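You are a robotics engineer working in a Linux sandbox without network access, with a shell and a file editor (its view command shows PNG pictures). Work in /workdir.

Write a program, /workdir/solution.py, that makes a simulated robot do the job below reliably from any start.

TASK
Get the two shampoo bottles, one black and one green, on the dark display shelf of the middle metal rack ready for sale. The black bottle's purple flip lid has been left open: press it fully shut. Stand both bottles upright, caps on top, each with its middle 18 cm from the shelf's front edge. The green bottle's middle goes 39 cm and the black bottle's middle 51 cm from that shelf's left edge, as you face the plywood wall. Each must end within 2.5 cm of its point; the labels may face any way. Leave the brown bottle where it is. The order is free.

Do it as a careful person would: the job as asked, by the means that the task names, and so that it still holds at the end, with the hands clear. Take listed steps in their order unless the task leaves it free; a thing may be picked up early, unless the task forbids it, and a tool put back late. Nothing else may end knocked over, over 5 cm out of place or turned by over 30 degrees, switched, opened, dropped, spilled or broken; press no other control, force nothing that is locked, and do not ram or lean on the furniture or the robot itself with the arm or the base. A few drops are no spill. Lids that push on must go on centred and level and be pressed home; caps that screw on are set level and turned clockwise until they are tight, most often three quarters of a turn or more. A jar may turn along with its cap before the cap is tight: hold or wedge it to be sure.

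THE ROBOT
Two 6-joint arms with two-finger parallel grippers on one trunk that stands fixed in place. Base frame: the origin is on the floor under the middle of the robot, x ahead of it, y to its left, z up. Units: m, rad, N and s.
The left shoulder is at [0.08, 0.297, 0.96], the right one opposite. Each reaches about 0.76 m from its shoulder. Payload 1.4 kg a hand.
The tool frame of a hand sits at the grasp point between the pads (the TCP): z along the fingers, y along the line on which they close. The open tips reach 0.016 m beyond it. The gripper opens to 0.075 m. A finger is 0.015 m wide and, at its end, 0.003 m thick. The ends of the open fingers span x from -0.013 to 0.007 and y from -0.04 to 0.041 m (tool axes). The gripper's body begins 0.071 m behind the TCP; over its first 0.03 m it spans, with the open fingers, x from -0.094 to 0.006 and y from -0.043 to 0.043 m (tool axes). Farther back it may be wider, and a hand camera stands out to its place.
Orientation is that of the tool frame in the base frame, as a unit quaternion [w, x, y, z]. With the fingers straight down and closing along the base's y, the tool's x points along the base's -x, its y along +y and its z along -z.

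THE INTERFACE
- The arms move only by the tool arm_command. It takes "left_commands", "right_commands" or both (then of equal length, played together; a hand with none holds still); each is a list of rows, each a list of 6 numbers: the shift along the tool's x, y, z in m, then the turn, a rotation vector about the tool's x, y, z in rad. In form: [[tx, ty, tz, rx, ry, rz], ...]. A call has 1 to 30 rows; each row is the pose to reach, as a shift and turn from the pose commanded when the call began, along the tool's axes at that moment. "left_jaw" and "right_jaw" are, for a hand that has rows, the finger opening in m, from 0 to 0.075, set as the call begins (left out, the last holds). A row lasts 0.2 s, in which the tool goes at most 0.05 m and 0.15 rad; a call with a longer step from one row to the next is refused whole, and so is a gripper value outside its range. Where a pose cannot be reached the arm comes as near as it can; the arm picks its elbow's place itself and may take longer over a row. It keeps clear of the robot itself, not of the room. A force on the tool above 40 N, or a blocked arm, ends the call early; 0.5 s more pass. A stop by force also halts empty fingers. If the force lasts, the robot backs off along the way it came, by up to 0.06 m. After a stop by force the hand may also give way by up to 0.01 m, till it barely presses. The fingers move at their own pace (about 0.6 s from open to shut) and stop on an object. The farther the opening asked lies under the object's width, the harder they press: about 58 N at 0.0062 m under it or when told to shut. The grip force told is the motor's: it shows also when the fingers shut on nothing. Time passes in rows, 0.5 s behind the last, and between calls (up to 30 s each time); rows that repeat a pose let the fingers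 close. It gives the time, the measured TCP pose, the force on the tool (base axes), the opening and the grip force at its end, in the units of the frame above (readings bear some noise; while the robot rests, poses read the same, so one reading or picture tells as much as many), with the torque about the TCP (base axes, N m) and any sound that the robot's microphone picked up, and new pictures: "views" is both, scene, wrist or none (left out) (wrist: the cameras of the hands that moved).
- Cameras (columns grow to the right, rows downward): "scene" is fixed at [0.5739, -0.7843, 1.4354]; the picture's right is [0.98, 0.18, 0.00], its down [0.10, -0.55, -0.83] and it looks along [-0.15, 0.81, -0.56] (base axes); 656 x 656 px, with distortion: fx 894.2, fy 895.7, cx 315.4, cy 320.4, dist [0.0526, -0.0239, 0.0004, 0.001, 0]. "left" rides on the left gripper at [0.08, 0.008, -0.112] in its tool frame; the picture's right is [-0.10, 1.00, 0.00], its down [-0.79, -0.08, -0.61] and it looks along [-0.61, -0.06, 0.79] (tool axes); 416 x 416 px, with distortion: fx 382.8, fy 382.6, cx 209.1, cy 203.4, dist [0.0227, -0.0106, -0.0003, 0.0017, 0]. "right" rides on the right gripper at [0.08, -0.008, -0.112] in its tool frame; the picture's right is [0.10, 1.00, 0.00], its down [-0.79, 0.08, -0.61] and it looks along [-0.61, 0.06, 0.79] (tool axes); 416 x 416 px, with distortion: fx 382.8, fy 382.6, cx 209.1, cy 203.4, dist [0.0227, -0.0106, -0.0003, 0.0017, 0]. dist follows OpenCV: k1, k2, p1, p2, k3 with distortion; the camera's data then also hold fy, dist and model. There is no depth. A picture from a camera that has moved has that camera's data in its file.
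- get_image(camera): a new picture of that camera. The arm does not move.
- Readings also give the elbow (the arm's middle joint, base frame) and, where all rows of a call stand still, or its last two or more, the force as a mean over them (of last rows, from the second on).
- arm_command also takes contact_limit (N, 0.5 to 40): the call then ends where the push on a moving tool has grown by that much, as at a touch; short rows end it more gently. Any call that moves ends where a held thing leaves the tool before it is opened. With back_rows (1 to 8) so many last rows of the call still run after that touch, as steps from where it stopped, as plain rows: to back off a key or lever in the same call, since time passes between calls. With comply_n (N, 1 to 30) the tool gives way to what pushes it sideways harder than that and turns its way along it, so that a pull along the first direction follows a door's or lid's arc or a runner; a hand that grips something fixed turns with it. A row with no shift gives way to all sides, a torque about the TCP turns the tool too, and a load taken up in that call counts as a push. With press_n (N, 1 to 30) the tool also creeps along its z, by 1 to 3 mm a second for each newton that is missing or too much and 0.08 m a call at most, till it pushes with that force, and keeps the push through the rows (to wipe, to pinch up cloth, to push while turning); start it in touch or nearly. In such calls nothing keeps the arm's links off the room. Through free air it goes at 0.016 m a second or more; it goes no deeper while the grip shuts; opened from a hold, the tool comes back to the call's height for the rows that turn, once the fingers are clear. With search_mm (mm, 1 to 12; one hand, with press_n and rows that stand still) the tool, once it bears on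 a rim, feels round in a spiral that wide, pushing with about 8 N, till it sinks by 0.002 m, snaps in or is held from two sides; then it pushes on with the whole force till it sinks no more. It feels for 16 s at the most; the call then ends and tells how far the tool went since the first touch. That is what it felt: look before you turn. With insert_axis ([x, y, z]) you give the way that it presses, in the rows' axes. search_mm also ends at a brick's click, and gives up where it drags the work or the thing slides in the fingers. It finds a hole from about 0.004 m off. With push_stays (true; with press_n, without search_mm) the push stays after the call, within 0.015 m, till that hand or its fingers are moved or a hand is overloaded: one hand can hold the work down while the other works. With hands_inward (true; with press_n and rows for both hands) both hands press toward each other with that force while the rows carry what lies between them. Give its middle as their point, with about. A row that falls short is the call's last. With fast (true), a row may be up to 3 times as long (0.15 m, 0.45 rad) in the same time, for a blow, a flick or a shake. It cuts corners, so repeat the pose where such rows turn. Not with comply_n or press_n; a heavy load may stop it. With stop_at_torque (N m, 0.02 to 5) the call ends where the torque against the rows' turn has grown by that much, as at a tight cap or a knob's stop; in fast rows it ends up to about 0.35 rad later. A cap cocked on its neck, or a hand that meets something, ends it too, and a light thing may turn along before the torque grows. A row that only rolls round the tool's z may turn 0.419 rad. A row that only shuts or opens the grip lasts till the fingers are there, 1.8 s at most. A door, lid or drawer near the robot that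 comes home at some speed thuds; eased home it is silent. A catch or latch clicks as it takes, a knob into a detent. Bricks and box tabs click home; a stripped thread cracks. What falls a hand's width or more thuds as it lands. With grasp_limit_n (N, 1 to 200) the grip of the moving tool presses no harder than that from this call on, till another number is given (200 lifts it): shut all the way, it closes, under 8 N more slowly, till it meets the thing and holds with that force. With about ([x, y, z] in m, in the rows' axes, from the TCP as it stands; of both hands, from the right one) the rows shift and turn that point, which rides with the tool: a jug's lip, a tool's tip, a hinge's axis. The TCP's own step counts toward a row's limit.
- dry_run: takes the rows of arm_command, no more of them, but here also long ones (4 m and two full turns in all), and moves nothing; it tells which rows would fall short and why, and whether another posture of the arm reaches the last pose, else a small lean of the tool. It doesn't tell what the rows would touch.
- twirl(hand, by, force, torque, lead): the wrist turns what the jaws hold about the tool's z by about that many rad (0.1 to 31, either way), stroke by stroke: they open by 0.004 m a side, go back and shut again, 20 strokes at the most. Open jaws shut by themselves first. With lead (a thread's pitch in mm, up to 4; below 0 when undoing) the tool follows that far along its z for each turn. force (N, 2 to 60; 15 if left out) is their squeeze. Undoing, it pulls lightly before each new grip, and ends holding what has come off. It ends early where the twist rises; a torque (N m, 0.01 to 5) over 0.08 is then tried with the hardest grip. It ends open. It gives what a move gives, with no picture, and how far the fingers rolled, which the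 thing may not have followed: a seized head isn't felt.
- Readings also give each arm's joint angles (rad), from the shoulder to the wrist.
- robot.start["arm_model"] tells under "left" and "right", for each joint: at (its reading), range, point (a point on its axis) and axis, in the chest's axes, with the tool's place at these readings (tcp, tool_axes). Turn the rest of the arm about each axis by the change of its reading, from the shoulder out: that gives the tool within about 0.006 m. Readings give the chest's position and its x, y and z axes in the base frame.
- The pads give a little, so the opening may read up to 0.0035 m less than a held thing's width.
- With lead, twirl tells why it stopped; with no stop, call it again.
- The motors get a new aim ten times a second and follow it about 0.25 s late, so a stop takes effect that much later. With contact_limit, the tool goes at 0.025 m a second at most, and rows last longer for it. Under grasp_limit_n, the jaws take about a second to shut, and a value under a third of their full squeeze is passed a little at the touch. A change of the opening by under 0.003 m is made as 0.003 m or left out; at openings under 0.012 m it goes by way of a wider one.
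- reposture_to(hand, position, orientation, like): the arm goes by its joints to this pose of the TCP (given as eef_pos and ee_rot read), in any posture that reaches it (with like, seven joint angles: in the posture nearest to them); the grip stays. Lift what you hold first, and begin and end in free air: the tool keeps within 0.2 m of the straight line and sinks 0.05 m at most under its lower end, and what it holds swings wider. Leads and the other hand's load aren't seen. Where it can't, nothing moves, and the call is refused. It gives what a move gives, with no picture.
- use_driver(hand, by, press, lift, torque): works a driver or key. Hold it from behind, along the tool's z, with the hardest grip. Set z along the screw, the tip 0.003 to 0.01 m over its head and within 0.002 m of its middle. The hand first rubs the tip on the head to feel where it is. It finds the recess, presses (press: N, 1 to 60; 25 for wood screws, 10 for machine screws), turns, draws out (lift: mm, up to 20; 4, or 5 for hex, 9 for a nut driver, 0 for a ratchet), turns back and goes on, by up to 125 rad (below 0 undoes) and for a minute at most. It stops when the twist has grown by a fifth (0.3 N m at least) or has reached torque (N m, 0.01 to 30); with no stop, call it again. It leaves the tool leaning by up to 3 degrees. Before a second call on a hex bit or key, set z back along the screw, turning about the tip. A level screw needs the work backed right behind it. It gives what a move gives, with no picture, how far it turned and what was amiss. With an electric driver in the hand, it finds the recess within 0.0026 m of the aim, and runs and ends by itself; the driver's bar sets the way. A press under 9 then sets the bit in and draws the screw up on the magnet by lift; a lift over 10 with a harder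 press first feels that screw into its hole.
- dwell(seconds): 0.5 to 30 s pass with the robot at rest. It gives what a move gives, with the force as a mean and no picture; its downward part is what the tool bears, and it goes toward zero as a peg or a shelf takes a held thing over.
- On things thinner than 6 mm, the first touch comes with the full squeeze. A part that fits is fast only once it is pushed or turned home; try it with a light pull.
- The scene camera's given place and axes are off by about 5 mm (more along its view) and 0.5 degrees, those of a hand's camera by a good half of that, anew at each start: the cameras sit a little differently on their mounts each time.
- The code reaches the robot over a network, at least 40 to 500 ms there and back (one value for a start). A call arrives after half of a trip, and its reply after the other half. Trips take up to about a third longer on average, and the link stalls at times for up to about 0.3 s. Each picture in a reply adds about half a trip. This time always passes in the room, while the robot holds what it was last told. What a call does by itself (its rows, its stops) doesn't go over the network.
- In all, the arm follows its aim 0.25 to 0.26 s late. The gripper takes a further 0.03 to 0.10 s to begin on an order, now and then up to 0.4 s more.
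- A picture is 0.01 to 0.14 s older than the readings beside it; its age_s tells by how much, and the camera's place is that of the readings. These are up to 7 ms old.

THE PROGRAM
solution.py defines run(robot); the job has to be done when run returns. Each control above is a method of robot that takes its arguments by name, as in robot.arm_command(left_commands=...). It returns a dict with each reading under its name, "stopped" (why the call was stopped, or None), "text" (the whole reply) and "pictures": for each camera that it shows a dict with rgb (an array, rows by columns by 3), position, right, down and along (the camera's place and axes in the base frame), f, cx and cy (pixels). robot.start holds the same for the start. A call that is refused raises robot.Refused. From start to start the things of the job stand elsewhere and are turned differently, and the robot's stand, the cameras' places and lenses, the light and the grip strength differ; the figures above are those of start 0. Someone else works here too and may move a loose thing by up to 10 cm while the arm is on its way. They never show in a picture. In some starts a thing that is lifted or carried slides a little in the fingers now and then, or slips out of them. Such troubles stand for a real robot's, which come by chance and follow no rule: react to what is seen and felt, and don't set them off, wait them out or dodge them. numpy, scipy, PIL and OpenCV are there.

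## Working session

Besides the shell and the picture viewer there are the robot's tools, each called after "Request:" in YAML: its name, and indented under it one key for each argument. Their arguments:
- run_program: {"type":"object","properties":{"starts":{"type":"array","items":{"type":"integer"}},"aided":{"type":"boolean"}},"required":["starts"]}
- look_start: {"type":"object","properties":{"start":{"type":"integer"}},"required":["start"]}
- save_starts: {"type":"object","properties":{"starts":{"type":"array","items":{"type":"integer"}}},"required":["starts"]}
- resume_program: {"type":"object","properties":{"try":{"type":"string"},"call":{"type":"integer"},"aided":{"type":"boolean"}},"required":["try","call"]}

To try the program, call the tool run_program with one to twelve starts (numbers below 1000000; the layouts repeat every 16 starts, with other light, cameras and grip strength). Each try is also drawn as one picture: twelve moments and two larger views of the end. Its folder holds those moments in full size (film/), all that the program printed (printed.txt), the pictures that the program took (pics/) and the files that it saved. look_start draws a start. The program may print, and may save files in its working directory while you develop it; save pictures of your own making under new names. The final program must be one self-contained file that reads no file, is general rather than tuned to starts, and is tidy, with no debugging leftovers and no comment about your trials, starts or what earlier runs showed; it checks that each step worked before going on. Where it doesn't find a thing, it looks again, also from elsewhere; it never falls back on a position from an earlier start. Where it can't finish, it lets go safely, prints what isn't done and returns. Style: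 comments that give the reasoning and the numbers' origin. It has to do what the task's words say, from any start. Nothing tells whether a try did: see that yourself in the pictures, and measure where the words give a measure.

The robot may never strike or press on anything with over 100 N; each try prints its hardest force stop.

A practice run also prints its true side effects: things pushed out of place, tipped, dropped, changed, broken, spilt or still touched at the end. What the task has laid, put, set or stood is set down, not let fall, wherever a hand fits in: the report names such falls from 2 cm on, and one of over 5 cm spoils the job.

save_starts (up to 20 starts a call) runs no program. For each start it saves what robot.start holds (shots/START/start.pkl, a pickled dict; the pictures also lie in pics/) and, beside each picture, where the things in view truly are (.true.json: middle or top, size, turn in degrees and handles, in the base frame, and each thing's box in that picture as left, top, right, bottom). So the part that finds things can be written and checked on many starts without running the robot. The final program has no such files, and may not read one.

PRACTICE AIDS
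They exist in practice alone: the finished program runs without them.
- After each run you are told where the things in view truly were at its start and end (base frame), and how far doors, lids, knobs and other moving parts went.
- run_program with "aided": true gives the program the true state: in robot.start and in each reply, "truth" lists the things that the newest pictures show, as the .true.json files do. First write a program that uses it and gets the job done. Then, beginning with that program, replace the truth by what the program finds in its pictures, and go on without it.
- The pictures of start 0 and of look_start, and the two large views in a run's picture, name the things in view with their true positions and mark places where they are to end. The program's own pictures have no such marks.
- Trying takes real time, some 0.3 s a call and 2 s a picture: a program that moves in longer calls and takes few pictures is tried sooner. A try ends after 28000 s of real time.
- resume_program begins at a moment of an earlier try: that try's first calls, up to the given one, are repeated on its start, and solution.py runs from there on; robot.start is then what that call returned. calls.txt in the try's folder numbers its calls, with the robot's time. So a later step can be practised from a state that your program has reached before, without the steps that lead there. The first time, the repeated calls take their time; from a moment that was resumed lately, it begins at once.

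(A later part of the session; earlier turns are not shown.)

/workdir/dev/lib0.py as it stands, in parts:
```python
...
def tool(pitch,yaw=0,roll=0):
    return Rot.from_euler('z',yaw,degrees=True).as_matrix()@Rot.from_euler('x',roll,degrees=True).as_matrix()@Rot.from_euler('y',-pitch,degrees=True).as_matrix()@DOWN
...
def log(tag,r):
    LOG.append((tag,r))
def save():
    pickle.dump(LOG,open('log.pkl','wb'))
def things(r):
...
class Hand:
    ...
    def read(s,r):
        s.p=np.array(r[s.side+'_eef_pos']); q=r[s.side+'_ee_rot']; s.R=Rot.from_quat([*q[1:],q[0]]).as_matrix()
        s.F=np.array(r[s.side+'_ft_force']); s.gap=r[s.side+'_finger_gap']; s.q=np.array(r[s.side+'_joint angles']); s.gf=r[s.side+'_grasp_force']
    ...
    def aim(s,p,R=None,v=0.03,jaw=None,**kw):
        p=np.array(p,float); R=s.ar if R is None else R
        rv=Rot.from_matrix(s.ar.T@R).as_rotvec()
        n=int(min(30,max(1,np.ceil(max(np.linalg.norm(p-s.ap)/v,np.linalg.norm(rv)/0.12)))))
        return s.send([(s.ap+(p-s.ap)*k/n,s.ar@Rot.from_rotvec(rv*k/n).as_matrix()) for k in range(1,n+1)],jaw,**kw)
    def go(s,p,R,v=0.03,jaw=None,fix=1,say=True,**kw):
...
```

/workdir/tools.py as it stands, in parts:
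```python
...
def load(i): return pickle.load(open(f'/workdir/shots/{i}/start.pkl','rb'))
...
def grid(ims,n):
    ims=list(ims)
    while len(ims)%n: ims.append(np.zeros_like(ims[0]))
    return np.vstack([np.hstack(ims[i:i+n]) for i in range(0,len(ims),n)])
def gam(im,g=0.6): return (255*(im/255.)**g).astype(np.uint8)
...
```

View /workdir/tmp/w.png

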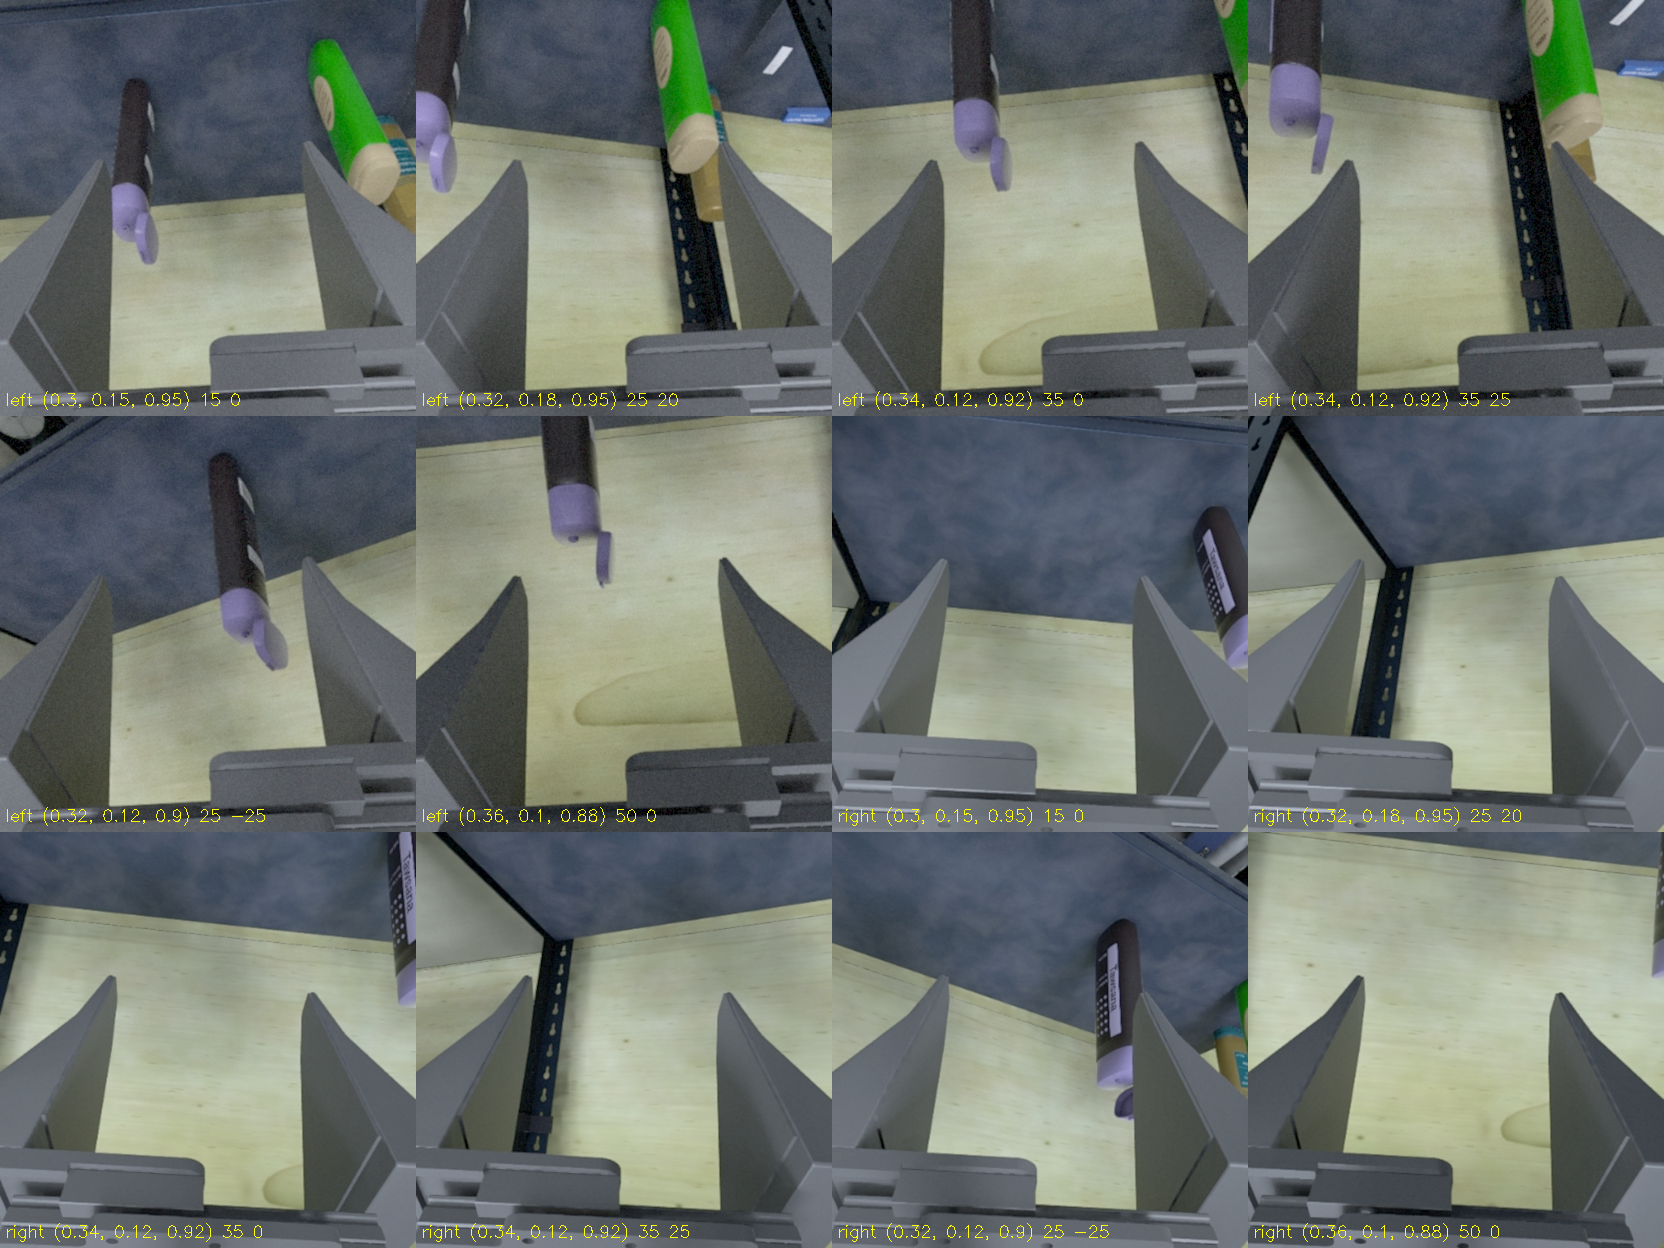

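```bash
cd /workdir; cat > dev/e2.py <<'EOF'
def run(robot):
    L,R=Hand(robot,'left'),Hand(robot,'right'); log('start',robot.start)
    T=things(robot.start); b=np.array(T['black']['centre']); b[2]=0
    def rep(tag,r):
        log(tag,r); t=things(r)
        print(tag,'tcp',R.p-b,'F',R.F,'lid',t.get('blacklid',{}).get('now'),'bottle',[t.get('black',{}).get(k) for k in ('centre','yaw','tilt')], r.get('sound'))
    L.go([0.25,0.25,0.96],tool(0),fix=0,say=False)
    O=tool(25); tip=O@np.array([-0.003,0,0.016])
    R.go(b+[0,0.05,0.90]-tip,O,jaw=0,fix=0,say=False)
    R.go(b+[0,0.045,0.835]-tip,O,fix=1,say=False)
    rep('behind',R.aim(R.ap,views='both'))
    for y,z in [(0.03,0.835),(0.022,0.835),(0.014,0.835),(0.006,0.833),(-0.002,0.831),(-0.010,0.829)]:
        rep(f'{y} {z}',R.aim(R.ap+(b+[0,y,z]-tip-R.p),v=0.004,views='both'))
    for k in range(8):
        r=R.aim(R.ap+[0,0,-0.004],v=0.002,views='both'); rep(f'down {k}',r)
        if r['stopped']: break
    print(r['text'])
    rep('up',R.aim(R.ap+[0,0,0.06],v=0.01,views='both'))
    save()
EOF
cat dev/lib0.py dev/e2.py > solution.py
```

```text
(no output)
```

Request:
run_program:
  starts: [13]
  aided: true

```text
start 13: the program ran to its end; ended at 35 s after 20 calls; force stops 0; side effects: none; picture: runs/003_start13/film.png
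truly, at the start (base frame, m): flip lid middle [0.442, -0.1, 0.83], turned to 80.0 degrees (shut 0.0, open 165.0); shampoo bottle middle [0.442, -0.119, 0.705], turned 0.0 degrees; middle rack display shelf top [0.578, -0.101, 0.6], turned -90.0 degrees; shampoo bottle middle [0.434, 0.125, 0.703], turned 0.0 degrees; flip lid middle [0.434, 0.125, 0.81], turned to -0.0 degrees (shut 0.0, open 165.0); conditioner bottle middle [0.603, 0.239, 0.706], turned -86.0 degrees
truly, at the end (base frame, m): flip lid middle [0.442, -0.119, 0.817], turned to 5.7 degrees (shut 0.0, open 165.0); shampoo bottle middle [0.442, -0.119, 0.705], turned 0.0 degrees; middle rack display shelf top [0.578, -0.101, 0.6], turned -90.0 degrees; shampoo bottle middle [0.434, 0.125, 0.703], turned 0.0 degrees; flip lid middle [0.434, 0.125, 0.81], turned to -0.0 degrees (shut 0.0, open 165.0); conditioner bottle middle [0.603, 0.239, 0.706], turned -86.0 degrees
truly, parts that move: flip lid turns from 0 (shut) to 165 (open) degrees: 80 at the start, 5.3 to 80 on the way, 5.7 at the end; flip lid turns from 0 (shut) to 165 (open) degrees: -0 at the start, -0 to -0 on the way, -0 at the end; flip lid turns from 0 (shut) to 165 (open) degrees: 5.1 at the start, 5.1 to 5.1 on the way, 5.1 at the end; flip lid turns from 0 (shut) to 165 (open) degrees: 5.1 at the start, 5.1 to 5.1 on the way, 5.1 at the end; flip lid turns from 0 (shut) to 165 (open) degrees: 5 at the start, 5 to 5 on the way, 5 at the end
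3  1.1] lid 80.0 bottle [[0.442, -0.119, 0.705], 0.0, 0] None
0.03 0.835 tcp [-0.0094  0.0285  0.8409] F [ 3.4  4.3 -1.1] lid 80.0 bottle [[0.442, -0.119, 0.705], 0.0, 0] None
0.022 0.835 tcp [-0.0071  0.0245  0.8465] F [ 3.   2.6 -0.4] lid 76.5 bottle [[0.442, -0.119, 0.705], 0.0, 0] None
0.014 0.835 tcp [-0.0099  0.0128  0.8488] F [ 4.6  4.2 -1.2] lid 48.7 bottle [[0.442, -0.119, 0.705], 0.0, 0] None
0.006 0.833 tcp [-0.0097  0.0049  0.8462] F [ 3.9  3.  -0.2] lid 30.2 bottle [[0.442, -0.119, 0.705], 0.0, 0] None
-0.002 0.831 tcp [-0.0102 -0.0014  0.8436] F [ 6.2  4.4 -1.7] lid 18.5 bottle [[0.442, -0.119, 0.705], 0.0, 0] None
-0.01 0.829 tcp [-0.0094 -0.0102  0.8434] F [ 5.7  5.7 -1. ] lid 13.6 bottle [[0.442, -0.119, 0.705], 0.0, 0] None
down 0 tcp [-0.0087 -0.0103  0.8421] F [ 2.6  3.2 -0.5] lid 12.0 bottle [[0.442, -0.119, 0.705], 0.0, 0] None
down 1 tcp [-0.0083 -0.0102  0.8401] F [1.  1.4 1.1] lid 8.8 bottle [[0.442, -0.119, 0.705], 0.0, 0] None
down 2 tcp [-0.0071 -0.0095  0.8395] F [0.1 1.  0.7] lid 7.7 bottle [[0.442, -0.119, 0.705], 0.0, 0] None
down 3 tcp [-0.0059 -0.0106  0.8384] F [-0.9  0.6  3.2] lid 5.6 bottle [[0.442, -0.119, 0.705], 0.0, 0] None
down 4 tcp [-0.0061 -0.0101  0.8382] F [-0.1 -0.1  4. ] lid 5.3 bottle [[0.442, -0.119, 0.705], 0.0, 0] None
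down 5 tcp [-0.0004 -0.0073  0.8386] F [0.1 0.7 5.9] lid 5.1 bottle [[0.445, -0.117, 0.706], 0.0, 2] None
down 6 tcp [ 0.0028 -0.0063  0.8389] F [-0.6  0.   6.3] lid 5.1 bottle [[0.447, -0.117, 0.707], 0.0, 3] None
down 7 tcp [ 0.0067 -0.0036  0.839 ] F [ 0.  -0.1  7.6] lid 5.0 bottle [[0.449, -0.116, 0.707], 0.0, 4] None
time_s: 32.2
left_eef_pos: [0.2506, 0.2514, 0.9607]
left_ee_rot: [0.003, -0.003, 1.0, 0.003]
left_ft_force: [2.0, -0.7, 0.0]
left_moment: [0.01, -0.05, 0.02]
left_finger_gap: 0.075
left_grasp_force: 0.2
left_joint angles: [0.208, -0.124, 0.0, 2.018, 1.244, 1.578, 0.213]
left_elbow: [0.048, 0.303, 1.2221]
right_eef_pos: [0.4487, -0.1226, 0.839]
right_ee_rot: [0.248, 0.003, 0.969, 0.011]
right_ft_force: [0.0, -0.1, 7.6]
right_moment: [0.02, 0.08, -0.01]
right_finger_gap: 0.0
right_grasp_force: 39.0
right_joint angles: [0.463, 0.456, 0.0, 1.873, 0.349, 1.77, 0.422]
right_elbow: [0.182, -0.2391, 1.197]
right joints allow a turn about the tool's z of: [1.571, -2.618]
chest position: [-0.0002, 0.0, 0.96]
chest axes: [[1.0, 0.0, 0.0001], [0.0, 1.0, 0.0], [-0.0001, 0.0, 1.0]]
up tcp [-0.0113 -0.0134  0.8682] F [ 1.  -0.6 -2.5] lid 5.7 bottle [[0.442, -0.119, 0.705], 0.0, 0] None
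```

```bash
cd /workdir; python3 -c "
from tools import *
L=pickle.load(open('runs/003_start13/log.pkl','rb'))
ims=[]
for tag,r in L[1:]:
    if tag in ('behind','0.006 0.833','down 3','down 7'):
        im=gam(r['pictures']['scene']['rgb'][:,:,::-1])[130:546,130:546].copy(); ims.append(im)
        im=gam(r['pictures']['right']['rgb'][:,:,::-1]).copy(); cv2.putText(im,tag,(5,405),0,0.55,(0,255,255),1); ims.append(im)
cv2.imwrite('tmp/w.png',grid(ims,4))
"; cat runs/003_start13/calls.txt | head -8 | cut -c1-250
```

```text
1 1.9 s arm_command
2 4.0 s arm_command
3 5.5 s arm_command
4 6.5 s arm_command
5 7.6 s arm_command
6 9.6 s arm_command
7 11.3 s arm_command
8 13.1 s arm_command
```

View /workdir/tmp/w.png

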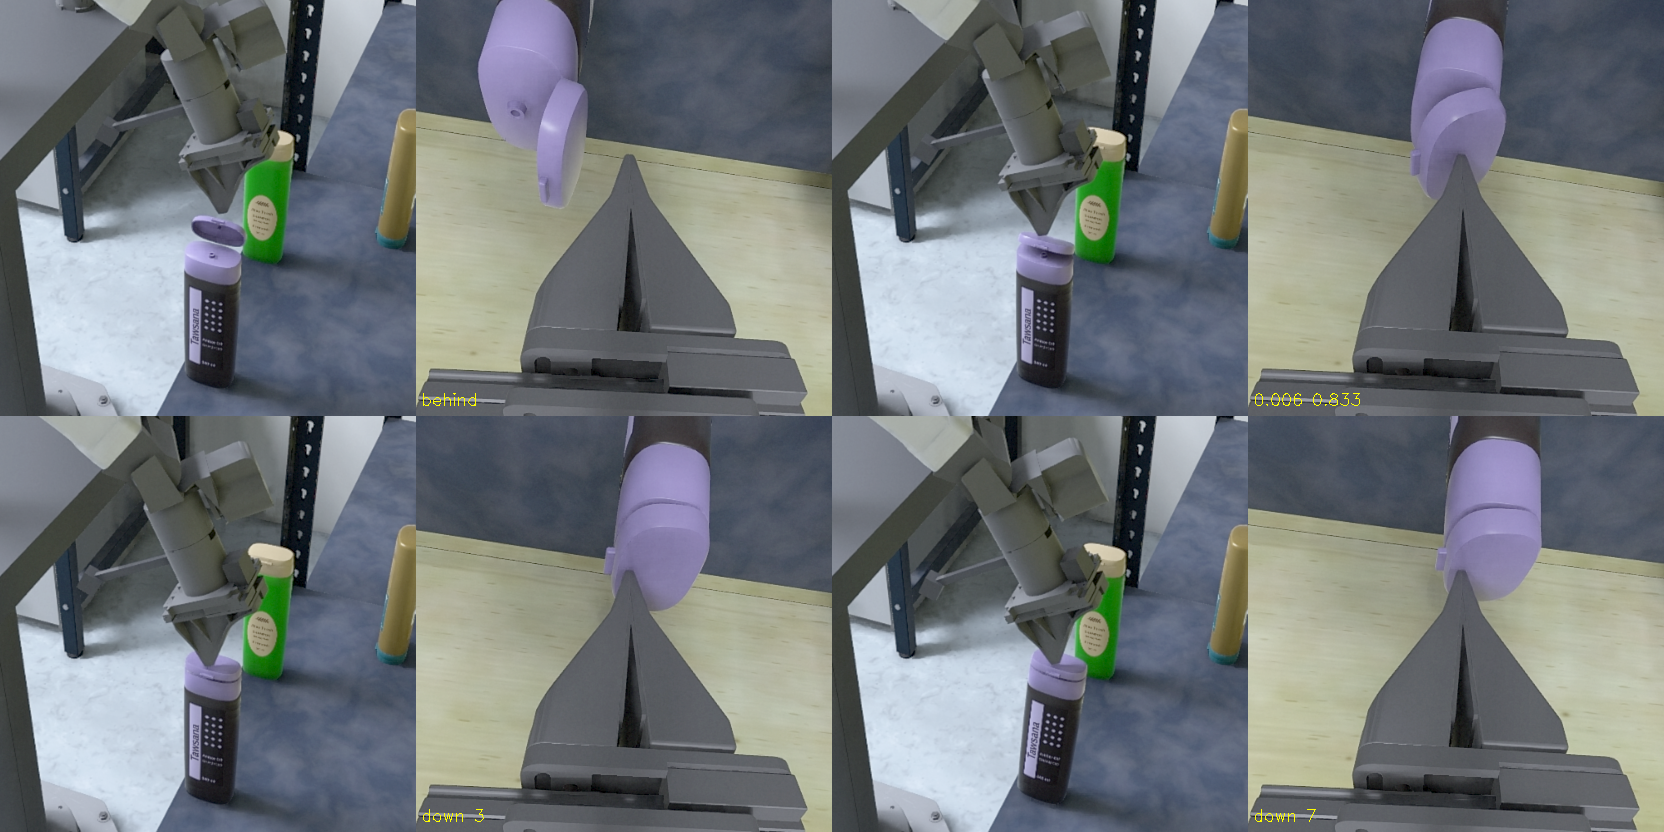

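```bash
cd /workdir; cat >> dev/lib0.py <<'EOF'
from scipy.optimize import least_squares
JJ=[0,1,3,4,5,6]
class Kin:
    def __init__(s,start,side):
        s.m=start['arm_model'][side]; s.ch=np.array([0,0,0.96]); s.rg=np.array(s.m['range'])[JJ]
    def fk(s,q):
        m=s.m; R=np.eye(3); t=np.zeros(3); pts=[]; axs=[]
        for k,j in enumerate(JJ):
            p=np.array(m['point'][j]); a=np.array(m['axis'][j]); a=a/np.linalg.norm(a)
            pts.append(R@p+t+s.ch); axs.append(R@a)
            Rj=Rot.from_rotvec(a*(q[k]-m['at'][j])).as_matrix()
            t=R@(p-Rj@p)+t; R=R@Rj
        P=R@np.array(m['tcp'])+t+s.ch; RR=Rot.from_matrix(R@np.array(m['tool_axes']).T).as_matrix()
        pts=np.array(pts); axs=np.array(axs)
        return P,RR,np.vstack([np.cross(axs,P-pts).T,axs.T])
    def ik(s,P,R,q0):
        def f(x):
            p,r,_=s.fk(x); return np.r_[p-P,0.2*Rot.from_matrix(r@R.T).as_rotvec()]
        r=least_squares(f,np.clip(q0,s.rg[:,0]+1e-3,s.rg[:,1]-1e-3),bounds=(s.rg[:,0],s.rg[:,1]))
        return r.x,np.linalg.norm(r.fun)
EOF
cat > dev/e3.py <<'EOF'
def run(robot):
    L,R=Hand(robot,'left'),Hand(robot,'right'); log('start',robot.start); K=Kin(robot.start,'right')
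    T=things(robot.start); b=np.array(T['black']['centre']); b[2]=0
    def rep(tag,r):
        r['aim']=(R.ap.copy(),R.ar.copy()); log(tag,r); t=things(r) if r.get('truth') else {}
        print(tag,'tcp',(R.p-b)*1000,'F',R.F,'lid',t.get('blacklid',{}).get('now'),'bottle',[t.get('black',{}).get(k) for k in ('centre','yaw','tilt')], [l for l in r['text'].split('\n') if 'sound' in l or 'click' in l])
    L.go([0.25,0.25,0.96],tool(0),fix=0,say=False)
    O=tool(9); tip=O@np.array([-0.003,0,0.016])
    R.go(b+[0,0.05,0.90]-tip,O,jaw=0,fix=0,say=False)
    R.go(b+[0,0.045,0.835]-tip,O,fix=1,say=False)
    for y,z in [(0.014,0.835),(-0.010,0.829),(-0.010,0.823)]:
        rep(f'{y} {z}',R.aim(R.ap+(b+[0,y,z]-tip-R.p),v=0.004))
    KQ=np.array([80,80,80,10,10,10.])
    p0,R0=R.p.copy(),R.R.copy(); q0,_=K.ik(p0,R0,R.q[JJ]); J=K.fk(q0)[2]
    for f in [4,8,12,16,20,24,28,32]:
        F=np.array([0,0,-f]); w=np.r_[F,np.cross(tip,F)]
        p,Rr,_=K.fk(q0+J.T@w/KQ)
        r=R.aim(p,Rr,v=0.004,views='both'); rep(f'f {f}',r)
        t=things(r)
        if r['stopped'] or t['blacklid']['now']<1 or t['black']['tilt']>3: break
    print(r['text'])
    R.aim(p0,R0,v=0.01)
    rep('up',R.aim(p0+[0,0,0.04],v=0.01,views='both'))
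    save()
EOF
cat dev/lib0.py dev/e3.py > solution.py
```

```text
(no output)
```

Request:
run_program:
  starts: [13]
  aided: true

```text
start 13: the program crashed; ended at 14 s after 8 calls; force stops 0; side effects: black tipped; picture: runs/004_start13/film.png
truly, at the start (base frame, m): flip lid middle [0.442, -0.1, 0.83], turned to 80.0 degrees (shut 0.0, open 165.0); shampoo bottle middle [0.442, -0.119, 0.705], turned 0.0 degrees; middle rack display shelf top [0.578, -0.101, 0.6], turned -90.0 degrees; shampoo bottle middle [0.434, 0.125, 0.703], turned 0.0 degrees; flip lid middle [0.434, 0.125, 0.81], turned to -0.0 degrees (shut 0.0, open 165.0); conditioner bottle middle [0.603, 0.239, 0.706], turned -86.0 degrees
truly, at the end (base frame, m): flip lid middle [0.432, -0.368, 0.637], turned to 76.7 degrees (shut 0.0, open 165.0); shampoo bottle middle [0.437, -0.243, 0.619], turned -2.0 degrees; middle rack display shelf top [0.578, -0.101, 0.6], turned -90.0 degrees; shampoo bottle middle [0.434, 0.125, 0.703], turned 0.0 degrees; flip lid middle [0.434, 0.125, 0.81], turned to -0.0 degrees (shut 0.0, open 165.0); conditioner bottle middle [0.603, 0.239, 0.706], turned -86.0 degrees
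truly, parts that move: flip lid turns from 0 (shut) to 165 (open) degrees: 80 at the start, 80 to 80 on the way, 80 at the end; flip lid turns from 0 (shut) to 165 (open) degrees: -0 at the start, -0 to -0 on the way, -0 at the end; flip lid turns from 0 (shut) to 165 (open) degrees: 79.2 at the start, 79.2 to 79.2 on the way, 79.2 at the end; flip lid turns from 0 (shut) to 165 (open) degrees: 79.2 at the start, 79.2 to 79.2 on the way, 79.2 at the end; flip lid turns from 0 (shut) to 165 (open) degrees: 76.7 at the start, 76.7 to 76.7 on the way, 76.7 at the end
0.014 0.835 tcp [ -4.2  13.  843.4] F [ 4.7  3.1 -0.1] lid 79.2 bottle [[0.442, -0.125, 0.706], 0.0, 3] []
-0.01 0.829 tcp [ -5.4 -12.1 844.6] F [ 5.1  4.3 -1.2] lid 79.2 bottle [[0.441, -0.147, 0.706], 0.0, 15] []
-0.01 0.823 tcp [ -3.5 -11.2 841.3] F [4.7 2.6 0.8] lid None bottle [[0.437, -0.243, 0.619], -2.0, 90] []
f 4 tcp [ -8.  -12.9 834.9] F [-3.5 -1.7  1.7] lid None bottle [[0.437, -0.243, 0.619], -2.0, 90] []
Traceback (most recent call last):
  File "solution.py", line 90, in run
    if r['stopped'] or t['blacklid']['now']<1 or t['black']['tilt']>3: break
                       ~^^^^^^^^^^^^
KeyError: 'blacklid'
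```

```bash
cd /workdir; python3 - <<'EOF'
s=open('dev/e3.py').read()
s=s.replace("R.go(b+[0,0.045,0.835]-tip,O,fix=1,say=False)","R.go(b+[0,0.045,0.844]-tip,O,fix=2,say=False)")
s=s.replace("[(0.014,0.835),(-0.010,0.829),(-0.010,0.823)]","[(0.014,0.844),(0.0,0.838),(-0.010,0.829),(-0.010,0.823)]")
s=s.replace("t['blacklid']['now']<1 or t['black']['tilt']>3","t.get('blacklid',{'now':0})['now']<1 or t['black']['tilt']>5")
open('dev/e3.py','w').write(s)
EOF
cat dev/lib0.py dev/e3.py > solution.py
```

```text
(no output)
```

Request:
run_program:
  starts: [13]
  aided: true

```text
start 13: the program ran to its end; ended at 28 s after 16 calls; force stops 0; side effects: none; picture: runs/005_start13/film.png
truly, at the start (base frame, m): flip lid middle [0.442, -0.1, 0.83], turned to 80.0 degrees (shut 0.0, open 165.0); shampoo bottle middle [0.442, -0.119, 0.705], turned 0.0 degrees; middle rack display shelf top [0.578, -0.101, 0.6], turned -90.0 degrees; shampoo bottle middle [0.434, 0.125, 0.703], turned 0.0 degrees; flip lid middle [0.434, 0.125, 0.81], turned to -0.0 degrees (shut 0.0, open 165.0); conditioner bottle middle [0.603, 0.239, 0.706], turned -86.0 degrees
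truly, at the end (base frame, m): flip lid middle [0.442, -0.119, 0.815], turned to -0.0 degrees (shut 0.0, open 165.0); shampoo bottle middle [0.442, -0.119, 0.705], turned 0.0 degrees; middle rack display shelf top [0.578, -0.101, 0.6], turned -90.0 degrees; shampoo bottle middle [0.434, 0.125, 0.703], turned 0.0 degrees; flip lid middle [0.434, 0.125, 0.81], turned to -0.0 degrees (shut 0.0, open 165.0); conditioner bottle middle [0.603, 0.239, 0.706], turned -86.0 degrees
truly, parts that move: flip lid turns from 0 (shut) to 165 (open) degrees: 80 at the start, 0 to 80 on the way, -0 at the end; flip lid turns from 0 (shut) to 165 (open) degrees: -0 at the start, -0 to -0 on the way, -0 at the end
0.014 0.844 tcp [ -4.4  14.7 851.1] F [ 8.   4.8 -0.9] lid 54.8 bottle [[0.442, -0.119, 0.705], 0.0, 0] []
0.0 0.838 tcp [ -4.8  -1.4 852.8] F [ 0.8  0.4 -1.5] lid 34.1 bottle [[0.442, -0.119, 0.705], 0.0, 0] []
-0.01 0.829 tcp [ -5.5  -9.1 846. ] F [5.3 2.8 0.8] lid 17.7 bottle [[0.442, -0.119, 0.705], 0.0, 0] []
-0.01 0.823 tcp [ -5.5 -10.8 840.6] F [ 3.2  2.9 -0.3] lid 7.8 bottle [[0.442, -0.119, 0.705], 0.0, 0] []
f 4 tcp [ -6.4 -10.4 838.7] F [-1.6 -1.1  2.4] lid 5.5 bottle [[0.442, -0.119, 0.705], 0.0, 0] []
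f 8 tcp [ -6.8 -10.2 838. ] F [-2.1 -0.9  6. ] lid 5.0 bottle [[0.442, -0.119, 0.705], 0.0, 0] []
f 12 tcp [ -6.  -11.2 837. ] F [ 0.3  0.1 11.6] lid 4.3 bottle [[0.442, -0.119, 0.705], 0.0, 0] []
f 16 tcp [ -6.4 -11.6 836.2] F [-4.1 -1.2 13.4] lid 4.0 bottle [[0.442, -0.119, 0.705], 0.0, 0] []
f 20 tcp [ -6.9 -12.  833.8] F [-2.2 -1.1 15.8] lid 0.0 bottle [[0.442, -0.119, 0.705], 0.0, 0] ['heard: click']
time_s: 23.2
left_eef_pos: [0.2507, 0.2513, 0.9608]
left_ee_rot: [0.003, -0.003, 1.0, 0.003]
left_ft_force: [2.1, -1.3, 0.6]
left_moment: [0.04, -0.07, 0.02]
left_finger_gap: 0.075
left_grasp_force: 0.1
left_joint angles: [0.208, -0.124, 0.0, 2.016, 1.244, 1.578, 0.213]
left_elbow: [0.048, 0.303, 1.2221]
right_eef_pos: [0.4351, -0.131, 0.8338]
right_ee_rot: [0.066, -0.001, 0.998, -0.016]
right_ft_force: [-2.2, -1.1, 15.8]
right_moment: [-0.05, -0.04, -0.03]
right_finger_gap: 0.0
right_grasp_force: 38.6
right_joint angles: [0.414, 0.689, 0.0, 1.468, 0.873, 1.651, 0.407]
right_elbow: [0.232, -0.2238, 1.1641]
right joints allow a turn about the tool's z of: [1.571, -2.618]
chest position: [-0.0003, 0.0001, 0.96]
chest axes: [[1.0, 0.0, 0.0002], [0.0, 1.0, -0.0001], [-0.0002, 0.0001, 1.0]]
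heard: click
up tcp [ -7.9 -12.2 874.2] F [ 0.8  1.1 -2.6] lid -0.0 bottle [[0.442, -0.119, 0.705], 0.0, 0] []
```

```bash
cd /workdir; python3 - <<'EOF'
exec(open('dev/lib0.py').read())
L=pickle.load(open('runs/005_start13/log.pkl','rb'))
K=Kin(L[0][1],'right')
A=[];B=[]
print([k for k in L[-2][1].keys()])
for tag,r in L[1:]:
    q=np.array(r['right_joint angles'])[JJ]; p=np.array(r['right_eef_pos']); qq=r['right_ee_rot']; R=Rot.from_quat([*qq[1:],qq[0]]).as_matrix()
    qm,_=K.ik(p,R,q); qa,_=K.ik(*r['aim'],q)
    J=K.fk(qm)[2]; tau=-J.T@np.r_[r['right_ft_force'],r['right_moment']]
    print(tag,(qa-qm).round(3),tau.round(2),(qm-q).round(3)); A.append(qa-qm);B.append(tau)
A=np.array(A);B=np.array(B)
for j in range(6): print(j,np.polyfit(A[:,j],B[:,j],1))
EOF
```

```text
['stopped', 'text', 'time_s', 'left_eef_pos', 'left_ee_rot', 'left_ft_force', 'left_moment', 'left_finger_gap', 'left_grasp_force', 'left_joint angles', 'left_elbow', 'right_eef_pos', 'right_ee_rot', 'right_ft_force', 'right_moment', 'right_finger_gap', 'right_grasp_force', 'right_joint angles', 'right_elbow', "right joints allow a turn about the tool's z of", 'chest position', 'chest axes', 'heard', 'truth', 'pictures', 'aim']
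0.014 0.844 [-0.005 -0.014  0.001  0.003  0.004 -0.011] [-0.17  0.58  2.59  2.22  0.14 -0.29] [-0.001 -0.001  0.    -0.    -0.     0.001]
0.0 0.838 [-0.004 -0.015 -0.     0.005 -0.    -0.002] [-0.06 -0.44 -0.01  0.29  0.05  0.02] [-0.001  0.001  0.    -0.002  0.    -0.   ]
-0.01 0.829 [-0.005 -0.016  0.008 -0.004 -0.    -0.007] [-0.07  0.98  2.08  1.44  0.08 -0.19] [-0.001  0.    -0.002  0.002 -0.    -0.   ]
-0.01 0.823 [-0.003 -0.006  0.001 -0.001 -0.001 -0.008] [-0.52  0.3   1.19  0.93  0.2  -0.15] [ 0.001 -0.002  0.005 -0.003  0.     0.001]
f 4 [-0.002  0.017  0.008  0.001 -0.     0.   ] [ 0.13  0.69 -0.1  -0.51 -0.06  0.06] [-0.    -0.001  0.001 -0.003 -0.001  0.   ]
f 8 [-0.004  0.035  0.021 -0.002 -0.     0.001] [-0.04  2.    0.54 -0.7  -0.03  0.08] [ 0.001  0.001 -0.002  0.002  0.     0.001]
f 12 [-0.001  0.054  0.029  0.001  0.     0.002] [ 0.03  4.54  2.68 -0.11 -0.03  0.  ] [-0.    -0.    -0.001 -0.001  0.001 -0.   ]
f 16 [-0.     0.069  0.046 -0.007  0.002  0.003] [-0.22  4.74  1.63 -1.2   0.03  0.06] [ 0.001  0.002 -0.004  0.003  0.    -0.001]
f 20 [-0.002  0.084  0.056 -0.007 -0.002  0.002] [ 0.07  5.89  2.73 -0.81 -0.03  0.05] [ 0.     0.002 -0.002  0.003  0.002  0.001]
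up [ 0.001 -0.01  -0.011  0.005  0.     0.002] [-0.25 -0.86 -0.2   0.38  0.04 -0.08] [ 0.     0.001 -0.001  0.    -0.    -0.001]
0 [ 1.51   -0.1055]
1 [59.1007  0.6656]
2 [30.9133  0.8217]
3 [100.1382   0.255 ]
4 [15.672   0.0335]
5 [22.4704 -0.0035]
```

```bash
cd /workdir; cat > dev/e4.py <<'EOF'
def run(robot):
    L,R=Hand(robot,'left'),Hand(robot,'right'); log('start',robot.start)
    T=things(robot.start); b=np.array(T['black']['centre']); b[2]=0
    H,O2=(L,R) if b[1]>0 else (R,L); K=Kin(robot.start,H.side)
    out=[]
    def rep(tag,r):
        r['aim']=(H.ap.copy(),H.ar.copy()); log(tag,r); t=things(r)
        out.append(f"{tag}:{t.get('blacklid',{}).get('now')}/{t.get('black',{}).get('tilt')}"); return t
    O2.go([0.22,0.25*(1 if O2 is L else -1),0.96],tool(0),fix=0,say=False)
    for pitch in (9,15,20,25,30):
        O=tool(pitch); tip=O@np.array([-0.003,0,0.016])
        q,e=K.ik(b+[0,0,0.82]-tip,O,H.q[JJ])
        if e<1e-3 and q[2]>0.7: break
    H.go(b+[0,0.05,0.90]-tip,O,jaw=0,fix=0,say=False)
    H.go(b+[0,0.045,0.832]-tip,O,fix=2,say=False)
    robot.get_image(camera='scene')
    for y in [0.024,0.018,0.012]:
        t=rep(f'y{y}',H.aim(H.ap+(b+[0,y,0.832]-tip-H.p),v=0.003))
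    if t['blacklid']['now']>70:
        out.append('RETRY')
        H.go(b+[0,0.045,0.832]-tip,O,fix=0,v=0.003,say=False)
        H.go(b+[0,0.045,0.844]-tip,O,fix=2,say=False)
        for y in [0.022,0.012]:
            t=rep(f'y{y}',H.aim(H.ap+(b+[0,y,0.844]-tip-H.p),v=0.003))
    if t['blacklid']['now']<70:
      for y,z in [(0.0,0.836),(-0.010,0.829),(-0.010,0.823)]:
        rep('f',H.aim(H.ap+(b+[0,y,z]-tip-H.p),v=0.004))
      KQ=np.array([80,80,80,10,10,10.])
      p0,R0=H.p.copy(),H.R.copy(); q0,_=K.ik(p0,R0,H.q[JJ]); J=K.fk(q0)[2]
      for f in range(6,44,3):
        F=np.array([0,0,-f]); w=np.r_[F,np.cross(tip,F)]
        p,Rr,_=K.fk(q0+J.T@w/KQ)
        r=H.aim(p,Rr,v=0.004); t=rep(f'F{f}',r)
        if r['stopped'] or t.get('blacklid',{'now':0})['now']<1 or t['black']['tilt']>4: break
      out.append(f"F {H.F} drift {((H.p-p0)*1000).round(0)} {r.get('heard')}")
      H.aim(p0,R0,v=0.01)
      rep('up',H.aim(p0+[0,0,0.04],v=0.01,views='wrist'))
    print(H.side,pitch,' '.join(out))
    save()
EOF
cat dev/lib0.py dev/e4.py > solution.py
```

```text
(no output)
```

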